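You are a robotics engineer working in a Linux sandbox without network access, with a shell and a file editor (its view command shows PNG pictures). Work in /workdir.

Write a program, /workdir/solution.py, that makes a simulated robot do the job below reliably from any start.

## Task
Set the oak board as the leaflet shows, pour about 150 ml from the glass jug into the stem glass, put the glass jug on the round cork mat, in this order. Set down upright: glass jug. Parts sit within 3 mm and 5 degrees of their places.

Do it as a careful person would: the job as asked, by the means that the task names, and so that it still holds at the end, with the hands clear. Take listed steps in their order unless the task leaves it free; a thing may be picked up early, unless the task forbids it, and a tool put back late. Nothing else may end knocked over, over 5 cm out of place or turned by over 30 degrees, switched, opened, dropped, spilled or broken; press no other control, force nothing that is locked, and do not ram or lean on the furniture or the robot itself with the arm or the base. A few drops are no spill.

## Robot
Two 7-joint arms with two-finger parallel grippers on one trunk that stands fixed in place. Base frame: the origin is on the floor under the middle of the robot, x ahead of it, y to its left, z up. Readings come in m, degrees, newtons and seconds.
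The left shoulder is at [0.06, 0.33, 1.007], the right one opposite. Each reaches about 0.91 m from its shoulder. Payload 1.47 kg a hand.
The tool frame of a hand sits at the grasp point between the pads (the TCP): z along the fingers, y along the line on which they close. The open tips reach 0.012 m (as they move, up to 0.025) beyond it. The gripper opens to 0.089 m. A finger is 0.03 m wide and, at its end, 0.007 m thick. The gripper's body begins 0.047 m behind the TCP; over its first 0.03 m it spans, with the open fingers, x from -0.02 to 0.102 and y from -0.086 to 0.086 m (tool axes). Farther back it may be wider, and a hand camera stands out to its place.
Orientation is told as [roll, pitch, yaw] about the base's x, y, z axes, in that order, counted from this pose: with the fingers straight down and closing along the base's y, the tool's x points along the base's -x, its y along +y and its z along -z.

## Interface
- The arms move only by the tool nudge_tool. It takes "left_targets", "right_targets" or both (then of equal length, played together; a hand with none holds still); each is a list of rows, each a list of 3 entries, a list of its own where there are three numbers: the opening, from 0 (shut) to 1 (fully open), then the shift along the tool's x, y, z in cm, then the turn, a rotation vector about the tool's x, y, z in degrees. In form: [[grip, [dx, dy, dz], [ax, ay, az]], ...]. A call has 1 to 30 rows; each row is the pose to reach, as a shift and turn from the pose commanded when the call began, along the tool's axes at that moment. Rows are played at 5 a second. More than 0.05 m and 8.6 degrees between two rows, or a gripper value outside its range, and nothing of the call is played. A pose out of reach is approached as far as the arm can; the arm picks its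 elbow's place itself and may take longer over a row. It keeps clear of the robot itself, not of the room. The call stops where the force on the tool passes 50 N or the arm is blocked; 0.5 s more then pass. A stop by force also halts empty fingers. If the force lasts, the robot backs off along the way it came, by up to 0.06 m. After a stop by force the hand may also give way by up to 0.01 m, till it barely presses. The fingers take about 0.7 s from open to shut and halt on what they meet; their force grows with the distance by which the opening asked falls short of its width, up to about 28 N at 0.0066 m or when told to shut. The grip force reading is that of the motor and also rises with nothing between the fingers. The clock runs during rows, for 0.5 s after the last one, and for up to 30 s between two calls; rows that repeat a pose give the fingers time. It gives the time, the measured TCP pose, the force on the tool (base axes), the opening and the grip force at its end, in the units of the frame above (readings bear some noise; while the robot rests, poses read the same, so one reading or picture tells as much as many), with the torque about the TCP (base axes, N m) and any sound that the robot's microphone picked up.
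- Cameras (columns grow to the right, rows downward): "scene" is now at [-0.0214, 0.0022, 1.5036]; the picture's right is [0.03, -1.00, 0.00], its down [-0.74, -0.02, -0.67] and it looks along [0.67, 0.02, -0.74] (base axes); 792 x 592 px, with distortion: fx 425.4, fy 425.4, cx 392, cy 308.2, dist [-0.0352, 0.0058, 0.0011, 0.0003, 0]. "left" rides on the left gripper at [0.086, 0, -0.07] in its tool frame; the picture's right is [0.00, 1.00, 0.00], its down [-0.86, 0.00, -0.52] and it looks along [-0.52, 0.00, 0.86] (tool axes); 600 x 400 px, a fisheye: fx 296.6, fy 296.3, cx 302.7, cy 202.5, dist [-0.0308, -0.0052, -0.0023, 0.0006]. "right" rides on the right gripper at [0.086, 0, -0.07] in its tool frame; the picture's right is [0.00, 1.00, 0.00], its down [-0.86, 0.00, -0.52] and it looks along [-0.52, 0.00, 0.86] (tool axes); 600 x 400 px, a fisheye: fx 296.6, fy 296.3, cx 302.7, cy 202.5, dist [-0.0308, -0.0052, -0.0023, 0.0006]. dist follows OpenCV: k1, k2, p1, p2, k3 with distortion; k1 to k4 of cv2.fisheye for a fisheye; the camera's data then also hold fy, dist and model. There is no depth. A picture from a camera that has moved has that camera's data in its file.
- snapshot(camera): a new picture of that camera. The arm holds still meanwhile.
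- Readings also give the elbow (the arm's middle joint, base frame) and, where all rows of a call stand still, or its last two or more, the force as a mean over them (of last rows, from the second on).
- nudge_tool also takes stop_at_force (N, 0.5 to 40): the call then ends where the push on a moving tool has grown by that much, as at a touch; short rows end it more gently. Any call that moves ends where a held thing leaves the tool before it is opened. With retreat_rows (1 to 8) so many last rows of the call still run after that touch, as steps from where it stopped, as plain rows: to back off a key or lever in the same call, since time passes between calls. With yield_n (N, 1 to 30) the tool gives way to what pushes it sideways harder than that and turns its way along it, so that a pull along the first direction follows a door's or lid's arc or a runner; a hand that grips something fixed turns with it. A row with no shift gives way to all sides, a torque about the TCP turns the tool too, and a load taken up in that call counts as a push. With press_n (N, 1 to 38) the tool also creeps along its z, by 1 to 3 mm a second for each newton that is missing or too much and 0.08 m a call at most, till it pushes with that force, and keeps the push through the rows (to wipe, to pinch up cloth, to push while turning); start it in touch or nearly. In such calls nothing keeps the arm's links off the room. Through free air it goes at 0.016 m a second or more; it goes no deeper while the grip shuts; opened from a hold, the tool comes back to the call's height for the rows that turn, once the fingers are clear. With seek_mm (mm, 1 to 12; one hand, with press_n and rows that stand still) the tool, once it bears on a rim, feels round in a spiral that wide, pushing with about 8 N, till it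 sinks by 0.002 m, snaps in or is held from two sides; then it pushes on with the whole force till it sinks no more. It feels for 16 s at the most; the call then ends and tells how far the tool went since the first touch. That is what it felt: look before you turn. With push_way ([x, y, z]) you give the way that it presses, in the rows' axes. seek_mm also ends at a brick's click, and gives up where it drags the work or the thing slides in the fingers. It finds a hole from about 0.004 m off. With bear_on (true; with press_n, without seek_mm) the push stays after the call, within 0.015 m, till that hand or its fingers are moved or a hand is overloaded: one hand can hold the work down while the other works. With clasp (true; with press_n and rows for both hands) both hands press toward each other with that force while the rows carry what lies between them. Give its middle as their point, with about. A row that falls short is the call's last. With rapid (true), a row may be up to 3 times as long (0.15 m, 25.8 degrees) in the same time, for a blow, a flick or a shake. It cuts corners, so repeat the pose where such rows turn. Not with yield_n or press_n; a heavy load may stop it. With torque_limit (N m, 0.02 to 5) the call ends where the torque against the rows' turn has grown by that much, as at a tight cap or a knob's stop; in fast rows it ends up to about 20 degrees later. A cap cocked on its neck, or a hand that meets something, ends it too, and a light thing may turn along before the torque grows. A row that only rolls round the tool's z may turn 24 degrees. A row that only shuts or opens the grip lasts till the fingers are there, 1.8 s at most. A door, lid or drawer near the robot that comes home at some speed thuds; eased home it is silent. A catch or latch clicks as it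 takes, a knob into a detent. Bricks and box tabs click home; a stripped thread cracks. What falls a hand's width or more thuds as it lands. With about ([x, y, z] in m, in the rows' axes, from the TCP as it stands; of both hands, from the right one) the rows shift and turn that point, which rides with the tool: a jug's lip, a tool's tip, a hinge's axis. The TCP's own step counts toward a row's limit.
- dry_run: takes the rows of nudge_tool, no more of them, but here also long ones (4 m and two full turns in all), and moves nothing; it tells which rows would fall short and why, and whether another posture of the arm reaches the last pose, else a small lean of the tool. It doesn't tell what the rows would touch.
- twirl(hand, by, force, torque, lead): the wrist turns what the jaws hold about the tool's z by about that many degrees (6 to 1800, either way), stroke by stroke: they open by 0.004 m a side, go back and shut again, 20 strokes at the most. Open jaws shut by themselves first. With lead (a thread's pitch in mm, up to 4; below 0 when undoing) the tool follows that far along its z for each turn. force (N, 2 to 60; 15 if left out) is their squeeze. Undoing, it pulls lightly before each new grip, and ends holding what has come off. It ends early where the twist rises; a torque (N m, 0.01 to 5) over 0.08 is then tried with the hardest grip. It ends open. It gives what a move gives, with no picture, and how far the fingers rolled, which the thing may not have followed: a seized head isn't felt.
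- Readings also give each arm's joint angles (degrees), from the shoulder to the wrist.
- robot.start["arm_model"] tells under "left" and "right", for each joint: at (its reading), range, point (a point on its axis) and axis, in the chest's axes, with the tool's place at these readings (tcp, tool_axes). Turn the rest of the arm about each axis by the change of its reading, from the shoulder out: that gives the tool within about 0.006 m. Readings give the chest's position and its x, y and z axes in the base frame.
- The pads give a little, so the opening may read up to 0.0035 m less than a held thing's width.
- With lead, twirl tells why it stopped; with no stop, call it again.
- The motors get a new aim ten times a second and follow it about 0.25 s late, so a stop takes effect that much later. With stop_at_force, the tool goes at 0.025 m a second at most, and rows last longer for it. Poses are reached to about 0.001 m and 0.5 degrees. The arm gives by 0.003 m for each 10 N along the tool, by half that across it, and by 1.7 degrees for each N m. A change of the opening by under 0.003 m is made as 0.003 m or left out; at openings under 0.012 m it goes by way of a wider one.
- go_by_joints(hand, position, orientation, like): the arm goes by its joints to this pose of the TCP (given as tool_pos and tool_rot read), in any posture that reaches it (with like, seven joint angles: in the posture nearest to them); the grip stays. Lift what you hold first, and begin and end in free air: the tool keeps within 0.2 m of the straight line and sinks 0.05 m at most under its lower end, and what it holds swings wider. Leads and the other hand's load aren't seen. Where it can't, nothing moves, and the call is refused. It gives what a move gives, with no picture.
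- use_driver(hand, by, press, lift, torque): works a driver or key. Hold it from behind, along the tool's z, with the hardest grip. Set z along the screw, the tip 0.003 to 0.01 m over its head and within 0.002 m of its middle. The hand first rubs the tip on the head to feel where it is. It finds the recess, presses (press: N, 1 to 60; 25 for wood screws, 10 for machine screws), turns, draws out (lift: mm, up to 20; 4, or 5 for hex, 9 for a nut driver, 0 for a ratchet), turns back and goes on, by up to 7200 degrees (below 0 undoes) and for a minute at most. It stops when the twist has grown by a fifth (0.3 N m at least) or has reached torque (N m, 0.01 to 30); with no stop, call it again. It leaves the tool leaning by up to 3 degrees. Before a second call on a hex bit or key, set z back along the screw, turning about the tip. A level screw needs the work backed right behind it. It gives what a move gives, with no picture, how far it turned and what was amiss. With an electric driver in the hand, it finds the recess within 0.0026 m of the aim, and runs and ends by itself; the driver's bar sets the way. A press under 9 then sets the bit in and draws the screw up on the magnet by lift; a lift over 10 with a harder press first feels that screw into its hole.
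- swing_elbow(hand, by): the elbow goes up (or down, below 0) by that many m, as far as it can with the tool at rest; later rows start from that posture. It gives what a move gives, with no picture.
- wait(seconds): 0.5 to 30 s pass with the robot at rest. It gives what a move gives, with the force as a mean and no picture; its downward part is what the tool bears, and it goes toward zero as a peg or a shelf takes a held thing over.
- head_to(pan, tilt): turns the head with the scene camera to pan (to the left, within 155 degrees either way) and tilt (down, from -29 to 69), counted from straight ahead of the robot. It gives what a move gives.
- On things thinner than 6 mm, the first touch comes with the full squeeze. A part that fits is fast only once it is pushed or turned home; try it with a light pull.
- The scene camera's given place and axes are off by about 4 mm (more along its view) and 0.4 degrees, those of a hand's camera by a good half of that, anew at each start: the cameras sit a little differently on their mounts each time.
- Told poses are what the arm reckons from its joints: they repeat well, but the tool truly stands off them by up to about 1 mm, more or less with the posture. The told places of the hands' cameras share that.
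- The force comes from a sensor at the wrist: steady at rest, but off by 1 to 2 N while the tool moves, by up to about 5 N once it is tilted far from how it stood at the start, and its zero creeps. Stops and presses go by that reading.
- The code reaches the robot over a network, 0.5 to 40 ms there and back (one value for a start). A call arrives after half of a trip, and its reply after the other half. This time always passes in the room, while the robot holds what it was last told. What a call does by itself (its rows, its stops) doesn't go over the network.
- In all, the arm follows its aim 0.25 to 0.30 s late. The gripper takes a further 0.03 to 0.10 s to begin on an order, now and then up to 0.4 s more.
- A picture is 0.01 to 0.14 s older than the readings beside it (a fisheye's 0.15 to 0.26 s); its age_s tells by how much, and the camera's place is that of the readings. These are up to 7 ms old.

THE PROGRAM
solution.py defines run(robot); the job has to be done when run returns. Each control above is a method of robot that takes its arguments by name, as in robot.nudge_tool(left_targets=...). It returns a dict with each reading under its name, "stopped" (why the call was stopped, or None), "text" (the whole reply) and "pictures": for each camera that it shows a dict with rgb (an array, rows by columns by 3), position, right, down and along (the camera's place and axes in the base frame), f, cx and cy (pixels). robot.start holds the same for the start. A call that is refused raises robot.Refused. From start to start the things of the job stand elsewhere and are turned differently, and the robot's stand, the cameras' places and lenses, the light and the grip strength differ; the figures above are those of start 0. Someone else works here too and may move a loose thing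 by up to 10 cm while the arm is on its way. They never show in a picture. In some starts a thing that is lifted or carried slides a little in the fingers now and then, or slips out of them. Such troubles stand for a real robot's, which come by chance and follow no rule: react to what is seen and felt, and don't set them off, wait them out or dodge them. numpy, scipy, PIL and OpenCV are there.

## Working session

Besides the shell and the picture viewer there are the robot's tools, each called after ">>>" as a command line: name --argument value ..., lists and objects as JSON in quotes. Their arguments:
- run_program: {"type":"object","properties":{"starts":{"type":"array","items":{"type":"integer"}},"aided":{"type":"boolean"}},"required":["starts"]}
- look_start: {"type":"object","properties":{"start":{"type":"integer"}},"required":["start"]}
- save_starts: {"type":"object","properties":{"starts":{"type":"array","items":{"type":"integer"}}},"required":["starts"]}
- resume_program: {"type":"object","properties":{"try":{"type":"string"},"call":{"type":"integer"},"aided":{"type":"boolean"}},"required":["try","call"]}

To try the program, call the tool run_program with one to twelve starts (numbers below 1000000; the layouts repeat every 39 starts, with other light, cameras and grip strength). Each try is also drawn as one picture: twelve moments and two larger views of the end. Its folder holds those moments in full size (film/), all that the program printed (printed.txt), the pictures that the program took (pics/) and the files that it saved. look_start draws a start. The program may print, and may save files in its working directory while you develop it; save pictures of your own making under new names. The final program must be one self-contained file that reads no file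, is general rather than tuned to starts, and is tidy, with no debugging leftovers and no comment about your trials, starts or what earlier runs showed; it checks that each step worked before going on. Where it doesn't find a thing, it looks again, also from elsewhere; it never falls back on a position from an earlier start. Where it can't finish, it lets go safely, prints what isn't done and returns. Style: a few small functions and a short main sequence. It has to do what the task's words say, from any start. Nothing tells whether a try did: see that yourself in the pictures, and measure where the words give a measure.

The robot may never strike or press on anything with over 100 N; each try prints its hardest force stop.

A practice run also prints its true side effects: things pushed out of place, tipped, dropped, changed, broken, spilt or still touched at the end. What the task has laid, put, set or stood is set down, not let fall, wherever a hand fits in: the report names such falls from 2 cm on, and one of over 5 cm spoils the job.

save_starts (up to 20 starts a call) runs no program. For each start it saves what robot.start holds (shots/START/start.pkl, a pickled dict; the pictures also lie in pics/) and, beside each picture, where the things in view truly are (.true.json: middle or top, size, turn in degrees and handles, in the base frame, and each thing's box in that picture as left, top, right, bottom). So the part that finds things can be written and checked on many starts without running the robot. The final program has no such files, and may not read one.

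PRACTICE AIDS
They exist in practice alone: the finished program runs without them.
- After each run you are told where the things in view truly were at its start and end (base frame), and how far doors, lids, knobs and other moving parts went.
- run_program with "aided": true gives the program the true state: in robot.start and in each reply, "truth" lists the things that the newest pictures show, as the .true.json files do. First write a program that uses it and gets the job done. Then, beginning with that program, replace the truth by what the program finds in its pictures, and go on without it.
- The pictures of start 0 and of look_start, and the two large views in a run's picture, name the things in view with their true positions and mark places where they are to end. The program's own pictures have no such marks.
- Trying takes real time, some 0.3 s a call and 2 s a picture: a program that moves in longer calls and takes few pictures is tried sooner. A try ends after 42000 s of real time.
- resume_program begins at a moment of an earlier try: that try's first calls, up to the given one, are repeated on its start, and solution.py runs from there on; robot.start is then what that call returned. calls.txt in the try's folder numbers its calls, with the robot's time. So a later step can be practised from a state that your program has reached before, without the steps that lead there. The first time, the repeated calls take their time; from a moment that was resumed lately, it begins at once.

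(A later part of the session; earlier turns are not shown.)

```bash
cd /workdir && cat src/40_table.py src/35_motion.py
```

```text
# ---------------------------------------------------------------- keeping track of the table

LEANS = turn("z", np.arange(9) * 45) @ turn("y", 8 * np.sign(np.arange(9)))  # the ways to stand in a hole


class Table:
    """The robot's picture of what stands where."""

    def __init__(self, robot):
        self.robot, self.arms = robot, [Arm(robot, "left"), Arm(robot, "right")]
        self.board, self.leaflet, self.cork = Board("board"), Leaflet("leaflet"), CorkMat("cork mat")
        self.mats = [GreyMat("left mat"), GreyMat("right mat")]
        self.scoop, self.glass, self.jug = Scoop("scoop"), Glass("glass"), Jug("jug")
        self.parts = [Jar("sesame jar"), Jar("hemp jar"), Jar("chia jar"), Dish("goji dish"), Strawberry("strawberry"),
                      self.scoop, self.glass, Straw("red straw", REDDER), Straw("green straw", GREENER)]
        self.flats, self.loose = [*self.mats, self.cork, self.board], [self.jug, *self.parts]
        self.perches, self.head_error, self.setbacks = {}, np.eye(4), 0

    def other(self, arm):
        return self.arms[arm is self.arms[0]]

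    def holder(self, thing):
        return next((arm for arm in self.arms if arm.held is thing), None)

    def nearest(self, place):
        """The arm on that side, unless it is busy."""
        return min(self.arms, key=lambda arm: (arm.held is not None, -arm.outward * place[1]))

    def standing(self):
        """The loose things that are neither held nor in the board."""
        return [thing for thing in self.loose
                if thing.pose is not None and not self.holder(thing) and not self.board.takes(thing)]

    def props(self):
        """The small stands on which the rods lay at first."""
        return [Solid(shift(*(perch @ shift(z=z))[:2, 3], TABLE + 0.01)
                      @ turn("z", np.degrees(np.arctan2(perch[1, 2], perch[0, 2]))), (0.005, 0.011, 0.01))
                for thing, perch in self.perches.items() for z in thing.props]

    def floor(self):
        return [Solid(shift(1.2, 0, TABLE - 0.2), (1, 1, 0.2)), *self.props(), *(s for flat in self.flats for s in flat.solids())]

    def uprights(self, *without):
        return [solid for thing in (self.leaflet, *self.loose) if thing not in without and not self.holder(thing)
                for solid in thing.solids()]

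    def solids(self, arm):
        """All that an arm has to keep clear of. Tall things that aren't found yet count with all the room they may take,
        and things that stand loose get a wide berth."""
        unknown = [solid for thing, solid in ((self.glass, Solid(shift(0.8, 0, TABLE), (0.55, 1, 0.18))),
                                              (self.leaflet, Solid(shift(1, 0, TABLE), (0.38, 0.4, 0.28)))) if thing.pose is None]
        berths = [Solid(pose(place=middle), (0.1, middle[2] - TABLE - 0.018), True)
                  for middle in (thing.middle(thing.pose) for thing in self.standing())]
        return self.floor() + self.uprights() + self.other(arm).solids() + unknown + berths

    def spots(self, centre, radius, thing, step=0.008):
        """Points on whatever is the ground round the centre, where nothing else stands."""
        across = np.arange(-radius, radius, step)
        spots = np.column_stack(grid(centre[0] + across, centre[1] + across, TABLE))
        spots = spots[(spots[:, 0] > 0.22) & (spots[:, 0] < 1)]
        if thing in self.loose:
            for flat in self.flats:
                spots[clearance(flat.solids(), np.insert(spots, 3, 0.001, 1)[:, None]) < 0, 2] = TABLE + flat.height
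            spots = spots[clearance(self.uprights(thing), np.insert(spots + (0, 0, 0.015), 3, 0.004, 1)[:, None]) > 0]
            spots = spots[distance(Solid(self.leaflet.pose @ shift(y=0.2), (0.21, 0.2, 0.1)), spots) > 0.02]
        return spots

    def parking(self, thing):
        """Some poses in which the thing would rest on a mat with room round it.
        The cork mat is not for the jug yet, nor for what rolls."""
        across, dice = np.linspace(-0.07, 0.07, 7), self.arms[0].dice
        spots = np.vstack([carry(mat.pose, np.column_stack(grid(across, across, mat.height))) for mat in self.mats]
                          + [self.cork.seat(thing)[:3, 3]] * (thing is not self.jug and not thing.props))
        poses = (pose(place=spots)[:, None] @ thing.ways()).reshape(-1, 4, 4)
        poses = poses @ turn("z", dice.uniform(0, 360 * (thing is self.jug), len(poses)))
        room = clearance(self.uprights(thing) + self.props(), carry_balls(poses, thing.balls()))
        cost = 0.05 * apart(poses, thing.pose)[0] - room - 0.005 * (tilt_of(poses) < 1) + dice.uniform(0, 0.02, len(poses))
        return poses[room > 0.015][np.argsort(cost[room > 0.015])[:60]]

    def find(self, thing, views, centre, radius):
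        hunches = [] if thing.pose is None else [thing.pose]
        hunches += [self.board.seat(thing)] if thing in self.parts else []
        placed, share = thing.search(views, self.spots(centre, radius, thing, 0.008 if thing in self.loose else 0.012), hunches)
        score = thing.score(views, placed)
        found = min(share, score) > 0.22 and share + score > 0.32 + 1.35 * thing.plain
        if found:
            riders = [part for part in self.parts if thing is self.board and part.pose is not None and thing.takes(part)]
            thing.pose = placed
            for part in riders:
                part.pose = thing.seat(part)
        return found

    def rest(self, *arms):
        for arm in arms or self.arms:
            arm.rest(self.solids(arm))

    def overview(self):
        self.rest()
        view = View(self.robot.snapshot(camera="scene")["pictures"]["scene"])
        view.pose = view.pose @ self.head_error
        for arm in self.arms:
            arm.mask(view)
        return view

    def look_round(self, spot, reach=0.37, elevations=(58, 58, 58), base=None, thing=None):
        """Pictures of a spot from several sides; of a thing at its place on a base, they are set true by that base."""
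        arm, views = self.nearest(spot), []
        self.rest(self.other(arm))
        for elevation in elevations:
            view = arm.peek(spot, reach, elevation, self.solids(arm), [spot - earlier.pose[:3, 3] for earlier in views])
            self.other(arm).mask(view)
            views.append(view)
        if base:
            error = self.anchor(views, base)
            for view in views:
                view.pose = inv(error) @ view.pose
                view.pose, view.hole = inv(self.offset([view], base, 0.5, NARROW[1:])[0]) @ view.pose, base.hole(thing)
        return views

    def survey(self):
        """Find everything: the board from the head, then each side of it from the hands."""
        self.robot.head_to(pan=0, tilt=52)
        above = self.overview()
        if not self.find(self.board, [above], (0.65, 0), 0.3):
            self.seek(self.board)
        centre = self.board.pose[:3, 3]
        sides = [centre + (-0.09, 0.35 * arm.outward, 0.03) for arm in self.arms]
        close = [self.look_round(side) for side in sides]
        self.board.pose, _ = self.board.fit(close[0] + close[1], self.board.pose, WIDE)
        error, _ = align([(above, self.board.shape)], lambda x, *_: inv(above.pose @ nudge_of(x)) @ self.board.pose,
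                         [0.004] * 3 + [0.4] * 3, WIDE)
        above.pose, self.head_error = above.pose @ nudge_of(error), self.head_error @ nudge_of(error)
        both = [above] + close[0] + close[1]
        where = {self.mats[0]: (close[0], sides[0], 0.2), self.mats[1]: (close[1], sides[1], 0.2),
                 self.leaflet: (both, centre + (0.15, 0, 0), 0.17), self.cork: (both, centre - (0.2, 0, 0), 0.25)}
        for thing in (*where, *self.loose):
            side = int(not isinstance(thing, (Jug, Glass, Straw)))
            if not self.find(thing, *where.get(thing, ([above] + close[side], sides[side], 0.33))):
                self.seek(thing)
            self.perches[thing] = thing.pose
        self.inspect(self.jug)  # the hands have to keep clear of its handle, which only shows from near by
        return True

    def seek(self, thing):
        """Look for a thing from above: where it was last, then all over the table."""
        last = [] if thing.pose is None else [thing.middle(thing.pose)[:2]]
        for x, y in (*last, (0.55, 0), (0.6, 0.4), (0.6, -0.4)):
            views = *self.look_round(np.array([x, y, TABLE + 0.03])), self.overview()
            if self.find(thing, [self.bare(view, thing) for view in views], (x, y), 0.33):
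                return
        raise Trouble(f"the {thing.name} is nowhere to be seen")

    def follow(self, thing, views, loose=1.0, hunches=()):
        """Correct a thing's pose from new views. Tells whether they show it there; against the board, less has to show."""
        placed, share = thing.best_fit(views, (thing.pose, *hunches), loose)
        seen = share > min(thing.plain, 0.38 if self.board.takes(thing) else 1)
        if seen:
            thing.pose = placed
        return seen

    def bare(self, view, *without):
        """The view without what loose things, but for those named, may hide."""
        view = copy(view)
        view.free = view.free.copy()
        for other in self.loose:
            arm = self.holder(other)
            if other not in without and other.pose is not None:
                view.hide(carry_balls(arm.tool @ arm.hold if arm else other.pose, other.balls()))
        return view

    def review(self, views, *without):
        """Check that the loose things which these views show from near by are still in their places."""
        for thing in self.standing():
            near = [self.bare(view, thing) for view in views if apart(view.pose, thing.pose)[0] < 0.45 and thing not in without]
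            near = [view for view in near if view.shows(carry(thing.pose, thing.shape.probes[1])).mean() > 0.8]
            if near:
                placed, share = Thing.fit(thing, near, thing.pose, loose=0.5 * LEVEL)
                if share + likeness(thing.shape, near, placed) < 0.35:
                    raise Trouble(f"the {thing.name} is no longer where it was", thing)

    def offset(self, views, base, loose, spans):
        """The motion by which the base shows off its place in the views, and whether it does show near there."""
        sights = [(self.bare(view), base.shape) for view in views if base]
        if sum(len(trace(view, shape, inv(view.pose) @ base.pose)[0]) for view, shape in sights) < 45:
            return np.eye(4), True
        x, share = align(sights, lambda x, view, _: inv(view.pose) @ base.pose @ nudge_of(x),
                         np.multiply((0.002, 0.002, 0.001, 0.15, 0.15, 0.4), loose), spans)
        return base.pose @ nudge_of(x) @ inv(base.pose), share > 0.2 and norm(x[:3]) < 0.007

    def anchor(self, views, base):
        """The error of a hand, from how the base shows in its views."""
        error, there = self.offset(views, base, 1, WIDE)
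        if not there:
            raise Trouble(f"the {base.name} was not seen in its place", base)
        return error

    def inspect(self, thing, base=None):
        """Look closely at a thing; near its place on the base, at how it stands to that."""
        for _ in range(3):
            near = base if base and norm((thing.pose - base.seat(thing))[:2, 3]) < 0.02 else None
            views = self.look_round(thing.middle(thing.pose), 0.14 + thing.height / 2, (35, 35, 65), near, thing)
            seen = self.follow(thing, views, hunches=base.seat(thing) @ LEANS if near and thing.props else ())
            if seen and near or self.find(thing, views, thing.middle(thing.pose), 0.05) or seen:
                sunk = (base.seat(thing) - thing.pose)[2, 3] if near else 0  # nothing lies deeper than its seat
                thing.pose = shift(z=max(0, sunk)) @ thing.pose
                thing.study(views)
                if norm(thing.middle(thing.pose) - thing.middle(self.perches[thing])) < 0.012:
                    self.perches[thing] = thing.pose
                return self.review(views, thing)
            self.seek(thing)
        raise Trouble(f"the {thing.name} does not show in close views")


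class Watch:
    """Both hands' cameras on a held thing; the other hand's stands at the side, to see it sag and swing between the pads."""

    def __init__(self, table, arm, base, error):
        self.table, self.arm, self.helper, self.hole = table, arm, table.other(arm), base and base.hole(arm.held)
        view = self.helper.peek(arm.foot(), 0.12 + arm.held.height / 3, 20, table.solids(self.helper), arm.tool[:3, :3:2].T)
        arm.mask(view)
        self.post, self.shown = error @ inv(table.anchor([view], base)) @ view.pose, False

    def has_slid(self, slack=0.0):
        """Whether an end of the thing is seen further than slack from where it should be. If so, what is seen counts."""
        arm, thing, views = self.arm, self.arm.held, [self.arm.look(), self.helper.look()]
        arm.mask(views[1])
        views[1].pose, views[0].hole, views[1].hole = self.post, self.hole, self.hole
        sag, swing = grid((0, -0.006, -0.012, -0.018), (0, -6, 6)) if slack else np.zeros((2, 1))
        views = [self.table.bare(view, thing, self.table.glass) for view in views]  # it shows through the glass
        seen, share = thing.best_fit(views, shift(z=sag) @ arm.tool @ turn("y", swing) @ arm.hold)
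        self.shown = share > thing.plain
        ends = np.outer((0, thing.height), (0, 0, 1))
        slid = self.shown and norm(carry(seen - arm.tool @ arm.hold, ends), axis=1).max() > slack
        if slid:
            arm.hold = inv(arm.tool) @ seen
        return slid


def finger_outline():
    """Edges of the open fingers that stand against the background in the hand's own picture."""
    edges = np.array([[(15, 50.9, 10.5), (15, 47.4, 10.5)], [(11, 44.4, 10.35), (-11, 44.4, 10.35)],
                      [(-15, 44.75, 8), (-15, 44.75, -22)], [(15, 52.1, 0), (15, 52.1, 10)],
                      [(15, 53.05, -22), (15, 53.05, -7)]])
    return Drawing([(*line(a / 1000, b / 1000, int(norm(b - a))), DARKER)
                    for a, b in [*edges, *edges[:, ::-1] * (1, -1, 1)]], faint=0.2)


class Arm:
    """One arm with its gripper and its camera."""

    def __init__(self, robot, side):
        self.robot, self.side, self.chain = robot, side, Chain(robot.start, side)
        self.outward, self.dice = 1 if side == "left" else -1, np.random.default_rng(0)
        self.opening, self.held, self.hold, self.visited = FULL_OPENING, None, None, []
        self.read(robot.start)
        sight = View(robot.start["pictures"][side]), finger_outline()
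        error, _ = align([sight], lambda x, *_: inv(LENS @ nudge_of(x)), [0.002] * 3 + [0.2] * 3, WIDE)
        self.lens = LENS @ nudge_of(error)

    def read(self, reply):
        turned = Rotation.from_euler("xyz", reply[f"{self.side}_tool_rot"], degrees=True)
        self.tool = pose(turned.as_rotvec(), reply[f"{self.side}_tool_pos"]) @ turn("y", 180)
        self.q, self.width = np.radians(reply[f"{self.side}_joint angles"]), reply[f"{self.side}_width"]
        self.squeeze, stopped = reply[f"{self.side}_finger_force"], reply.get("stopped")
        if self.held and ("left the tool" in (stopped or "") or self.width < 0.003):
            lost, self.held = self.held, None
            lost.pose = self.tool @ self.hold
            raise Trouble(f"the {lost.name} slipped out of the hand", lost)
        return stopped

    def wait(self):
        """Come to rest. Gives the force of the grip."""
        self.read(self.robot.wait(seconds=0.5))
        return self.squeeze

    def play(self, path, **options):
        """Run through the poses, five a second. Tells why it stopped, if it did."""
        for first in range(0, len(path), 30):
            rows = [[min(self.opening / FULL_OPENING, 1), list(100 * step[:3, 3]), list(np.degrees(rotvec_of(step)))]
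                    for step in inv(self.tool) @ path[first:first + 30]]
            stopped = self.read(self.robot.nudge_tool(**{f"{self.side}_targets": rows}, **options))
            if stopped or apart(self.tool, path[:first + 30][-1])[0] > 0.008:
                return stopped or "out of reach"

    def move(self, *corners, length=0.02, angle=6.0, **options):
        """Go in straight legs through free air and come to rest."""
        stopped = self.play([*steps([self.tool, *corners], length, angle), corners[-1], corners[-1]], **options)
        far, wide = apart(self.tool, corners[-1])
        if stopped or far > 0.005 or wide > 3:
            raise Trouble(f"the {self.side} hand fell {1000 * far:.0f} mm and {wide:.0f} degrees short ({stopped})")

    def grip(self, opening):
        self.opening = opening
        self.play([self.tool] * 3)

    def close_on(self, thing, width, grasp):
        """Grip a thing; a soft one step by step, until the fingers just feel it. The pads centre it between them."""
        for squeeze, enough in zip(thing.squeezes, np.linspace(0.65, 0.2, len(thing.squeezes))):
            self.grip(max(0, width - squeeze))
            if np.mean([self.wait() for _ in range(3)]) > enough and abs(self.width - width) < 0.002 + width / 10:
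                off = inv(self.tool) @ thing.pose @ grasp
                self.held, self.hold = thing, pose(rotvec_of(off) * (0, 1, 0), off[:3, 3] * (1, 0, 1)) @ inv(grasp)
                return
            self.grip(max(width, self.width) + self.dice.uniform(0.005, SLACK))
        raise Trouble(f"the fingers did not find the {thing.name}")

    def foot(self):
        return (self.tool @ self.hold)[:3, 3]

    def steer(self, foot, length=0.002, **options):
        """Shift the held thing so that its foot comes to that point. Gives how far above that it ends."""
        goal = pose(place=foot - self.foot()) @ self.tool
        self.play(steps([self.tool, goal], length), **options)
        self.wait()
        return self.foot()[2] - foot[2]

    def load(self):
        return carry_balls(self.hold, self.held.balls()) if self.held else np.zeros((0, 4))

    def balls(self, q, hand=None):
        hand = np.vstack([hand_balls(self.width), self.load()]) if hand is None else hand
        return np.concatenate([self.chain.balls(q), carry_balls(self.chain.forward(q)[0], hand)], -2)

    def solids(self):
        hand = hand_balls(self.width)
        rough = np.vstack([(0, 0, 0, 0.02 + self.width / 2), hand[hand[:, 3] > 0.01] + (0, 0, 0, 0.008), self.load()])
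        return as_solids(self.balls(self.q, rough))

    def gap(self, q, solids, hand=None):
        balls = self.balls(q, hand)
        return np.minimum(clearance(solids, balls), clearance(TRUNK, balls[..., 2:, :]))

    def leg_gap(self, a, b, solids):
        """The least gap on joint moves from a to b; negative where the tool strays further than the robot lets it."""
        share = np.linspace(0, 1, 28)[:, None, None]
        trail = a + (b - a) * share
        if not trail.size:
            return np.zeros(0)
        places = self.chain.forward(trail)[0][..., :3, 3]
        stray = norm(places - places[0] - (places[-1] - places[0]) * share, axis=-1).max(0)
        sink = places[[0, -1], :, 2].min(0) - places[..., 2].min(0)
        return np.where((stray < 0.18) & (sink < 0.04), self.gap(trail, solids).min(0), -1)

    def route(self, q, solids, wary):
        """Postures that lead to q by joint moves well clear of the solids (if wary, of the soft ones too), or None."""
        ends = np.array([self.q, q])
        balls = self.balls(ends)
        solids = [solid for solid in solids if not solid.soft or wary and clearance([solid], balls).min() > ROOM]
        margin = min(ROOM, *self.gap(ends, solids) - 0.003)
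        if self.leg_gap(self.q, q[None], solids)[0] > margin:
            return [q]
        for spread in (0.15, 0.25, 0.35, 0.5, 0.7, 0.7):
            vias = self.q + (q - self.q) * self.dice.uniform(0, 1, (100, 1)) + self.dice.normal(0, spread, (100, 7))
            vias = np.vstack([vias, *self.visited[-6:]])
            vias = vias[np.isfinite(self.chain.strain(vias)) & (self.gap(vias, solids) > margin)]
            a, b = grid(np.flatnonzero(self.leg_gap(self.q, vias, solids) > margin),
                        np.flatnonzero(self.leg_gap(vias, q, solids) > margin))
            length = norm(vias[a] - self.q, axis=1) + norm(vias[b] - vias[a], axis=1) + norm(q - vias[b], axis=1) + 2 * (a != b)
            pairs = np.column_stack([a, b])[np.argsort(length)[:100]]
            pairs = pairs[self.leg_gap(vias[pairs[:, 0]], vias[pairs[:, 1]], solids) > margin]
            if len(pairs):
                return [*vias[list(dict.fromkeys(pairs[0]))], q]

    def swing(self, q, splits=3):
        """One joint move; what the robot refuses as a whole is asked for in halves."""
        goal = self.chain.forward(q)[0]
        angles = Rotation.from_rotvec(rotvec_of(goal @ turn("y", 180))).as_euler("xyz", degrees=True)
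        try:
            stopped = self.read(self.robot.go_by_joints(hand=self.side, position=list(goal[:3, 3]),
                                                        orientation=list(angles), like=list(np.degrees(q))))
        except self.robot.Refused as refusal:
            stopped = self.swing((self.q + q) / 2, splits - 1) or self.swing(q, splits - 1) if splits else refusal
        if stopped:
            raise Trouble(f"the {self.side} arm did not get there ({stopped})")

    def jump(self, postures, solids):
        """Go to the first of the postures to which there is a free way."""
        route = next(filter(None, (self.route(q, solids, wary) for q in postures for wary in (True, False))), None)
        if route is None:
            raise Trouble(f"no free way for the {self.side} arm")
        for q in route:
            self.visited.append(self.q)
            self.swing(q)
        self.wait()

    def reach(self, goals, solids, cost=0.0):
        """Go to whichever of the goals comes easiest."""
        q, reached = self.chain.postures(goals, 4)
        cost = np.reshape(cost, (-1, 1)) + self.chain.strain(q) + 0.4 * np.abs(q - self.q).max(-1)
        able = reached & np.isfinite(cost)
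        hard = [solid for solid in solids if not solid.soft]
        able[able] = self.gap(q[able], hard) > ROOM + 0.005
        q, cost = q[able], cost[able] + 3 * (self.gap(q[able], solids) < ROOM + 0.005)
        some = np.argsort(cost)[np.unique(np.int32(np.linspace(0, 1, 60, endpoint=False)[:len(q)] ** 2 * len(q)))]
        blocked = self.leg_gap(self.q, q[some], hard) < ROOM
        self.jump([*q[some[np.argsort(cost[some] + 1.5 * blocked)[:9:3]]], *q[some[~blocked][:1]]], solids)

    def rest(self, solids):
        goals = shift(0.45, 0.5 * self.outward, 1.1) @ hand_turn(np.arange(0, 360, 45), 90)
        if not self.held and apart(self.tool, goals[0])[0] > 0.02:
            self.reach(goals, solids)

    def mask(self, view):
        balls = np.vstack([carry_balls(self.tool, hand_balls(self.width)), self.chain.balls(self.q)])
        for part in np.split(balls, [12, 14, 17, 29, 31, *range(34, len(balls))]):
            view.hide(part)

    def look(self):
        view = View(self.robot.snapshot(camera=self.side)["pictures"][self.side])
        view.pose = self.tool @ self.lens
        self.mask(view)
        return view

    def peek(self, spot, reach, elevation, solids, across=()):
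        """A picture of the spot from about that distance and elevation, with little in the way, and across those directions."""
        heading, higher, further, roll = grid(np.arange(-120, 121, 15), (0, 12, 24), (1, 1.35, 1.8, 2.4), (0, 90, 180, 270))
        cameras = pose(place=spot) @ hand_turn(heading, elevation + higher, roll) @ shift(z=-reach * further)
        sights = cameras[:, :3, 2]
        lines = np.insert(spot - sights[:, None] * np.arange(0.02, 0.2, 0.015)[:, None], 3, 0.02, 2)
        tall = [solid for solid in solids if not solid.soft and distance(solid, spot) > 0 and solid.pose[2, 3] > TABLE + 0.015]
        hidden = clearance(tall, lines[:, :, None]) < 0
        alike = sum(np.abs(sights @ unit(direction)) ** 3 for direction in across)
        tools = cameras @ turn("x", -6) @ inv(LENS)
        low = tools[:, 2, 3] < 2 * spot[2] - TABLE + 0.02
        cost = higher / 20 + 2 * further + np.minimum(0.6 * hidden.sum(1), 3) + 5 * alike + low
        self.reach(tools, solids, cost + self.dice.uniform(0, 0.5, len(cost)))
        return self.look()
```

```bash
cd /workdir && cat src/38_things.py
```

```text
# ---------------------------------------------------------------- the things of the job

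TABLE, BOARD_TOP, HOLE_DEPTH = 0.74, 0.024, 0.014
HOLES = {"sesame jar": (0, 40, 41), "hemp jar": (62, 40, 41), "chia jar": (124, 40, 41), "goji dish": (112, -34, 55),
         "strawberry": (50, -38, 33.5), "scoop": (-4, -38, 13), "glass": (-100, 0, 69.75),
         "red straw": (-44, 56, 8.9), "green straw": (-44, -56, 8.9)}  # x, y and width in mm, as on the leaflet
LEVEL = np.array([1, 1, 0.02, 0.02, 0.02, 1])  # share of the leeway that a thing has as it slides on the table
Grips = namedtuple("Grips", "width tools")


def grips(width, heights, pitches, inset, aside=0.0, flips=(0, 180)):
    """Tool poses in a thing's frame: its axis, at those heights, lies inset behind the fingertips."""
    height, pitch, flip = grid(heights, pitches, flips)
    return Grips(width, shift(z=height) @ hand_turn(0, pitch) @ shift(aside, 0, inset - tip_reach(width)) @ turn("z", flip))


def drum(radius, bottom, top):
    return Solid(shift(z=(bottom + top) / 2), (radius, (top - bottom) / 2))


def slab(width, depth, height):
    return Solid(shift(z=height / 2), (width / 2, depth / 2, height / 2))


class Thing:
    """Something on the table. Its frame is at its foot, with z along its axis.

    height, shape, body: its size, its looks, and the solids that it fills.
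    rests: the ways it can lie, as (tilt, height of its middle, number of headings to try).
    ends: its frames that look alike.
    props: where along it small stands hold it up.
    leeway: how far a guess of its pose may be off (m and degrees).
    plain: the share of its outline that shows at the least in close views.
    wobble: the tilt from which it rights itself.
    holds, makeshifts, top: its grips, best kind first; those that only do for setting it aside; those for guiding it.
    squeezes: by how much less than its width to shut.
    level: whether it has to be carried upright.
    drop: how far above its seat it may be let go.
    play, lean: how far from its seat and from upright it may show.
    """
    leeway, props, squeezes, wobble = (0.004, 0.004, 0.004, 6, 6, 6), (), (FULL_OPENING,), 5
    ends, makeshifts, drop, level, play, lean, plain = np.eye(4)[None], [], 0.0, False, 0.003, 4.5, 0.37

    def __init__(self, name):
        self.name, self.pose = name, None

    def solids(self):
        return [] if self.pose is None else [Solid(self.pose @ part.pose, part.half) for part in self.body]

    def balls(self):
        radius = max(part.half[0] for part in self.body)
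        return np.array([(0, 0, z, 1.1 * radius) for z in np.linspace(0.7 * radius, self.height - 0.7 * radius, 9)])

    def middle(self, poses):
        return (poses @ shift(z=self.height / 2))[..., :3, 3]

    def nudged(self, poses, x):
        middle = self.middle(poses)
        return pose(place=middle) @ nudge_of(x) @ pose(place=-middle) @ poses

    def fit(self, views, guess, spans=NARROW, loose=1.0):
        """The pose near the guess whose outline lies on the edges, and the share of the outline that does."""
        x, share = align([(view, self.shape) for view in views],
                         lambda x, view, _: inv(view.pose) @ self.nudged(guess, x), np.multiply(self.leeway, loose), spans)
        return self.nudged(guess, x), share

    def best_fit(self, views, guesses, loose=1.0):
        """The best of the fits from the guesses; the first guess is the likeliest."""
        fits = [self.fit(views, guess, WIDE, loose) for guess in guesses]
        return max(fits, key=lambda fit: fit[1] + likeness(self.shape, views, fit[0]) / 2 + 0.03 * (fit is fits[0]))

    def score(self, views, poses):
        return likeness(self.shape, views, poses)

    def ways(self):
        """All ways to rest, with the middle over the origin."""
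        return np.concatenate([shift(z=middle) @ turn("z", np.arange(count) * 360 / count) @ turn("y", tilt)
                               for tilt, middle, count in self.rests]) @ shift(z=-self.height / 2)

    def search(self, views, spots, hunches=np.zeros((0, 4, 4))):
        """The best fit among the hunches and all ways to rest on the spots."""
        poses = (pose(place=spots)[:, None] @ self.ways()).reshape(-1, 4, 4)
        for count, keep in ((6, 30000), (18, 5000)):
            poses = poses[np.argsort(-likeness(self.shape, views, poses, count))[:keep]]
        poses = poses[np.argsort(-self.score(views, poses))[:1000]]
        marks = np.hstack([self.middle(poses), 0.02 * poses[:, :3, 2], 0.02 * poses[:, :3, 0]])
        poses = poses[~np.tril(norm(marks - marks[:, None], axis=-1) < 0.02, -1).any(1)][:24]
        dice = np.random.default_rng(0)
        for size in (0.9, 0.7, 0.5, 0.4, 0.3):
            tries = self.nudged(poses, dice.normal(0, self.leeway, (30, 1, 6)) * LEVEL * np.linspace(0, size, 30)[:, None, None])
            poses = tries[likeness(self.shape, views, tries).argmax(0), np.arange(len(poses))]
        return max((self.fit(views, guess) for guess in (*poses, *hunches)),
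                   key=lambda fit: self.score(views, fit[0]) * fit[1])

    def study(self, views):
        """Take from close views what a plain fit doesn't tell."""
        if tilt_of(self.pose) < self.wobble:
            self.pose, _ = self.fit(views, upright(self.pose @ shift(z=self.height / 2)) @ shift(z=-self.height / 2),
                                    loose=(1, 1, 1, 0.01, 0.01, 0.01))


class Flat(Thing):
    leeway, plain = (0.005, 0.005, 0.0005, 0.1, 0.1, 2), 0.2

    def seats(self, thing):
        """Whether the thing is at its place; heights show less well than the rest."""
        off = thing.middle(thing.pose) - thing.middle(self.seat(thing))
        return norm(off * (1, 1, 0.5)) < thing.play and tilt_of(thing.pose) < thing.lean

    def hole(self, thing):
        """The middle of the rim and the radius of the hole that takes the thing, if there is one."""
        if thing.name in HOLES:
            return self.seat(thing)[:3, 3] + (0, 0, HOLE_DEPTH), HOLES[thing.name][2] / 2000


class Board(Flat):
    height, rests, body = BOARD_TOP, [(0, BOARD_TOP / 2, 60)], [slab(0.32, 0.16, BOARD_TOP)]
    rims = [(*circle(width / 2000, BOARD_TOP, (x / 1000, y / 1000)), DARKER) for x, y, width in HOLES.values()]
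    shape = Plank((*oblong(shift(z=BOARD_TOP), 0.32, 0.16), (3, 0, -6)), rims + 3 * [rim for rim in rims if len(rim[0]) < 20])

    def seat(self, part):
        """Where the part ends; its x points to the board's front edge."""
        x, y, _ = np.divide(HOLES[part.name], 1000)
        return self.pose @ shift(x, y, BOARD_TOP - HOLE_DEPTH) @ turn("z", -90)

    def takes(self, thing):
        """Whether the thing has its foot in its hole, though it may lean."""
        return thing.name in HOLES and apart(thing.pose, self.seat(thing))[0] < 0.006


class GreyMat(Flat):
    height, rests, body = 0.008, [(0, 0.004, 31)], [slab(0.24, 0.26, 0.008)]
    shape = Drawing([(*oblong(shift(z=0.006), 0.24, 0.26), GREYER)])


class CorkMat(Flat):
    height, rests, body = 0.008, [(0, 0.004, 1)], [drum(0.06, 0, 0.008)]
    shape = Drawing([(*circle(0.061, 0.004), WARMER)], faint=0.03)

    def seat(self, _):
        return self.pose @ shift(z=self.height)


class Leaflet(Thing):
    leeway, plain, sheet = Flat.leeway, Flat.plain, shift(z=0.003) @ turn("x", 60.5) @ shift(y=0.15)
    height, rests, shape = 0, [(0, 0, 60)], Drawing([(*oblong(sheet, 0.42, 0.3), PALER)])
    body = [Solid(sheet, (0.22, 0.16, 0.01)), Solid(shift(0, 0.12, 0.06), (0.21, 0.06, 0.06))]


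class Jar(Thing):
    height, rests, body = 0.0845, [(0, 0.042, 1), (90, 0.02, 18)], [drum(0.02, 0, 0.0845)]
    holds, plain = [grips(0.04, (0.05, 0.062), range(-45, 91, 15), 0.007)], 0.25
    labels = {"sesame jar": (PALER, (0.05, 0.2, 0.38)), "hemp jar": (GREENER, (-0.4, -0.03, -0.05)),
              "chia jar": (DARKER, (-0.68, -0.48, -0.16))}  # contrast to the background, log colour over the cork's

    def __init__(self, name):
        super().__init__(name)
        self.shape = Lathe([([(29, 20.2), (57, 20.2)], self.labels[name][0], LINE, LINE),
                            ([(68, 16.6), (84.5, 17.7)], WARMER, LINE, CAP), ([(11, 16.6), (27, 16.6)], ANY, LINE, OPEN)])
        inside, outside, contrasts = self.shape.probes
        own = np.arange(len(inside)) % 6 < 2  # these set the glass against the jar's own cork, whatever lies behind
        outside[own], contrasts[own] = inside[own] * (0.9, 0.9, 0) + (0, 0, 0.078), (-4, 0, 4)
        inside[own, 2] = np.resize([0.05, 0.05, 0.02, 0.02, 0.06, 0.06], own.sum())

    def score(self, views, poses):
        """Nothing counts where the label is more like another jar's."""
        points, tint, seen = self.shape.probes[0], 0.0, 1e-6
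        for view in views:
            pixels = view.project(carry(self.shape.facing(poses, view.pose[:3, 3]), points))
            colours, free = sample(view.soft, pixels), sample(view.free, pixels).mean(-1, keepdims=True) > 0.8
            label, cork = (np.median(colours[..., part, :], -2)
                           for part in (abs(points[:, 2] - 0.043) < 0.014, points[:, 2] > 0.065))
            tint, seen = tint + free * (label - cork), seen + free
        off = (tint / seen)[..., None, :] - [colour for _, colour in self.labels.values()]
        nearest = norm(off - 0.65 * off.mean(-1, keepdims=True), axis=-1).argmin(-1)
        return super().score(views, poses) * (nearest == list(self.labels).index(self.name))


class Dish(Thing):
    height, rests, body = 0.044, [(0, 0.022, 1), (14, 0.023, 6)], [drum(0.027, 0, 0.044)]
    holds = [grips(0.054, (0.031, 0.038), range(45, 91, 15), 0.008)]
    shape = Lathe([([(4, 23.6), (39, 23.6)], 1.5 * REDDER, LINE, OPEN), ([(0, 27), (44, 27)], ANY, CAP, CAP)], 0.05)


class Strawberry(Thing):
    height, rests = 0.027, [(0, 0.0135, 1), (45, 0.015, 8), (120, 0.012, 8)]
    body = [drum(0.0145, 0, 0.012), drum(0.0125, 0.012, 0.027)]
    leeway, squeezes = (0.004, 0.004, 0.004, 25, 25, 25), np.linspace(0.0007, 0.0025, 7)
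    wobble, drop, play = 20, 0.018, 0.004
    holds = [grips(0.029, (0.008, 0.01), range(-45, 91, 15), 0.004, 0.008), grips(0.025, (0.017,), (90,), 0.001)]
    shape = Lump([([(-0.6, 9.7), (0, 10.5), (2, 12.5), (4, 13.6), (7, 14.2), (12, 13.4), (15.5, 12), (19, 10), (22, 7.7),
                    (25, 4.9), (26.5, 2.6), (27.1, 0.5)], REDDER / 2.2, OPEN, OPEN)], step=0.0005)

    def search(self, views, *where):
        """It is nearly round, so every way that it may lie is fitted."""
        centre = (super().search(views, *where)[0] @ shift(z=0.011))[:3, 3]
        guesses = pose(rotvec_of(self.ways()), centre) @ shift(z=-0.011)
        return max((self.fit(views, guess) for guess in guesses), key=lambda fit: sharpness(self.shape, views, fit[0]))


class Scoop(Thing):
    """The half-open bowl faces along its x."""
    height, rests, body = 0.092, [(88, 0.01, 30)], [drum(0.006, 0, 0.058), drum(0.01, 0.058, 0.092)]
    holds = [grips(0.012, (0.036, 0.04), range(45, 66, 10), 0.006, -0.012, 180),
             grips(0.012, (0.036, 0.04), range(15, 66, 10), 0.006, -0.012),
             grips(0.012, (0.036, 0.043), range(15, 66, 10), 0.004, -0.015)]
    props, plain, top = (0.015, 0.05), 0.5, grips(0.0204, (0.084,), range(45, 91, 15), 0.007)
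    shape = Lathe([([(0, 6), (57, 6), (61, 7.3), (64, 10), (79, 10.2), (92, 9)], (1, 1.5, -0.7), CAP, OPEN)])
    shape.sides[:, 3:] = shape.rings[:, 8:] = ANY  # its colour helps to find it on a mat, but not against the board
    arc = carry(turn("z", np.arange(60, 301, 30)), np.array([(0.009, 0, 0.092)]))[:, 0]
    cut = np.array([(5.2, 8.2, 65), (5.3, 8.8, 79), (4.6, 7.7, 92)]) / 1000
    lip = Drawing([(*polyline(arc, 0.0005), ANY), (*polyline(cut, 0.001), ANY), (*polyline(cut * (1, -1, 1), 0.001), ANY)], 0.15)

    def study(self, views):
        self.pose = max(self.pose @ turn("z", np.arange(0, 360, 1.5)), key=lambda spun: sharpness(self.lip, views, spun))


class Glass(Thing):
    height, rests, level, plain = 0.17, [(0, 0.085, 1)], True, 0.29
    body = [drum(0.035, 0, 0.004), drum(0.005, 0, 0.072), drum(0.027, 0.072, 0.085), drum(0.0345, 0.085, 0.17)]
    holds = [grips(0.01, (0.036, 0.042), (15, 20, 23, 26), 0.008, 0, 0)]
    makeshifts = [grips(0.069, (0.115,), range(15, 76, 15), 0.012)]
    bowl = np.array([(75.6, 14.6), (79, 21), (88, 28.5), (98, 32.4), (110, 34.3), (122, 34.7), (134, 34.4),
                     (146, 33.4), (170, 31.5)])
    shape = Lathe([(bowl, HAZY, OPEN, OPEN), ([(12, 4.8), (68, 4.8)], HAZY, OPEN, OPEN),
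                   ([(1.3, 34.4), (2, 34.4)], ANY, RIM, OPEN)], 0.02)
    inside = np.array([(74, 4), (75.5, 11), (78, 17), (82, 22.2), (88, 26.6), (98, 30.6), (110, 32.6), (122, 33),
                       (134, 32.7), (170, 29.9)])

    def filling(self, view):
        """The millilitres in it, from how far up its near wall is pink and in shade; the surface is lighter, or glares."""
        z, around = np.arange(74, 170, 0.25), np.radians(np.arange(-48, 49, 6))[:, None]
        radius = np.interp(z, *self.inside.T)
        wall = np.stack([radius * np.cos(around), radius * np.sin(around), z + 0 * around], -1) / 1000
        colours = sample(view.soft, view.project(carry(self.shape.facing(self.pose, view.pose[:3, 3]), wall)))
        pink, light = colours @ PINKER > 0.3, colours[..., 1]
        shade = np.percentile(light[pink], 25) if pink.any() else 0
        level = np.argmax(np.cumsum(np.mean(pink & (light < shade + 0.25), 0) - 0.5))
        return np.pi * np.sum(radius[:level] ** 2) * 0.25 / 1000


class Straw(Thing):
    height, rests, body = 0.19, [(90, 0.01, 25)], [drum(0.004, 0, 0.19)]
    holds = [grips(0.008, (0.065, 0.08, 0.1), range(10, 71, 10), 0.0065, -0.009, 180),  # the camera has to see its foot
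             grips(0.008, (0.12, 0.175), range(10, 81, 10), 0.0065, -0.009, 180),
             grips(0.008, (0.06, 0.09, 0.12, 0.175), range(10, 61, 10), 0.003, -0.015, 180)]
    leeway, props, plain = (0.003, 0.003, 0.004, 2, 2, 2), (0.042, 0.148), 0.3
    top, play, lean = grips(0.008, (0.19,), range(5, 36, 10), 0.012, 0.004, 180), 0.004, 1.2
    squeezes = (0.0006, 0.0006, 0.0007, 0.0007, 0.0008, 0.0008, 0.0008)
    ends = shift(z=(0, height)) @ turn("x", (0, 180))

    def __init__(self, name, colour):
        super().__init__(name)
        borders = np.r_[0, (12.5 + 15 * np.arange(12)[:, None] + (-2.65, 2.65)).ravel(), 190]
        self.shape = Lathe([([(a, 4), (b, 4)], colour, LINE, LINE) for a, b in borders.reshape(-1, 2)])
        inside, outside, _ = self.shape.probes  # some set the last stripes against where the next ones would be
        inside[::3, 2] = np.resize((0.005, 0.185), len(inside[::3]))
        outside[::3] = inside[::3] + np.sign(inside[::3, 2:] - 0.1) * (0, 0, 0.015)

    def search(self, views, *where):
        """The stripes repeat, so the best fit is also slid along itself."""
        slid = super().search(views, *where)[0] @ shift(z=np.arange(-50, 51) / 1000)
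        return self.fit(views, slid[np.argmax(self.score(views, slid))], (2, 1.2, 1.2))

    def study(self, views):
        self.pose = min(self.pose @ self.ends, key=tilt_of)


class Jug(Thing):
    """The spout points along its x."""
    height, rests, level, plain, play = 0.12, [(0, 0.06, 1)], True, 0.33, 0.008
    handle = np.array([(-41, 0, 104), (-60, 0, 103), (-67.5, 0, 95), (-68.3, 0, 52), (-65, 0, 42), (-58, 0, 38),
                       (-39, 0, 29.5)]) / 1000
    body = [drum(0.036, 0, 0.12), drum(0.038, 0.1, 0.12), Solid(shift(0.038, 0, 0.112), (0.01,)),
            *(Solid(pose(place=point), (0.0065,)) for point in polyline(handle, 0.006)[0])]
    holds = [grips(0.072, (0.05, 0.068), (5, 15, 25), 0.012), grips(0.074, (0.09, 0.1), range(45, 91, 15), 0.012)]
    shape = Lathe([([(4, 31.5), (60, 33.2)], 1.5 * REDDER, LINE, OPEN), ([(85, 36.7), (120, 37.9)], HAZY, OPEN, RIM)], 0.03)
    drained = Lathe(4 * [([(4, 31.5), (16, 31.9)], PINKER, LINE, OPEN)] + [([(45, 35.3), (120, 37.9)], HAZY, OPEN, RIM)], 0.03)

    def balls(self):
        return np.vstack([super().balls(), np.insert(self.handle, 3, 0.01, 1)])

    def study(self, views):
        """The handle shows as two thin bright lines."""
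        super().study(views)
        spun, shine = self.pose @ turn("z", np.arange(360)), 0.0
        points, tangents = polyline(self.handle, 0.002)
        middles, along = carry(spun, points), carry(pose(rotvec_of(spun)), tangents)
        for view in views:
            aside = np.multiply.outer((1, -1), unit(np.cross(along, middles - view.pose[:3, 3])))
            inner, on, outer = (sample(view.soft, view.project(middles + r * aside)) @ GLASSY for r in (0.0023, 0.0053, 0.0083))
            ridge = np.clip(np.minimum(on - outer, on - inner + 0.1), -0.1, 0.3)
            shine = shine + np.mean(ridge * sample(view.free, view.project(middles)), (0, 2))
        self.pose = spun[np.argmax(shine)]
```

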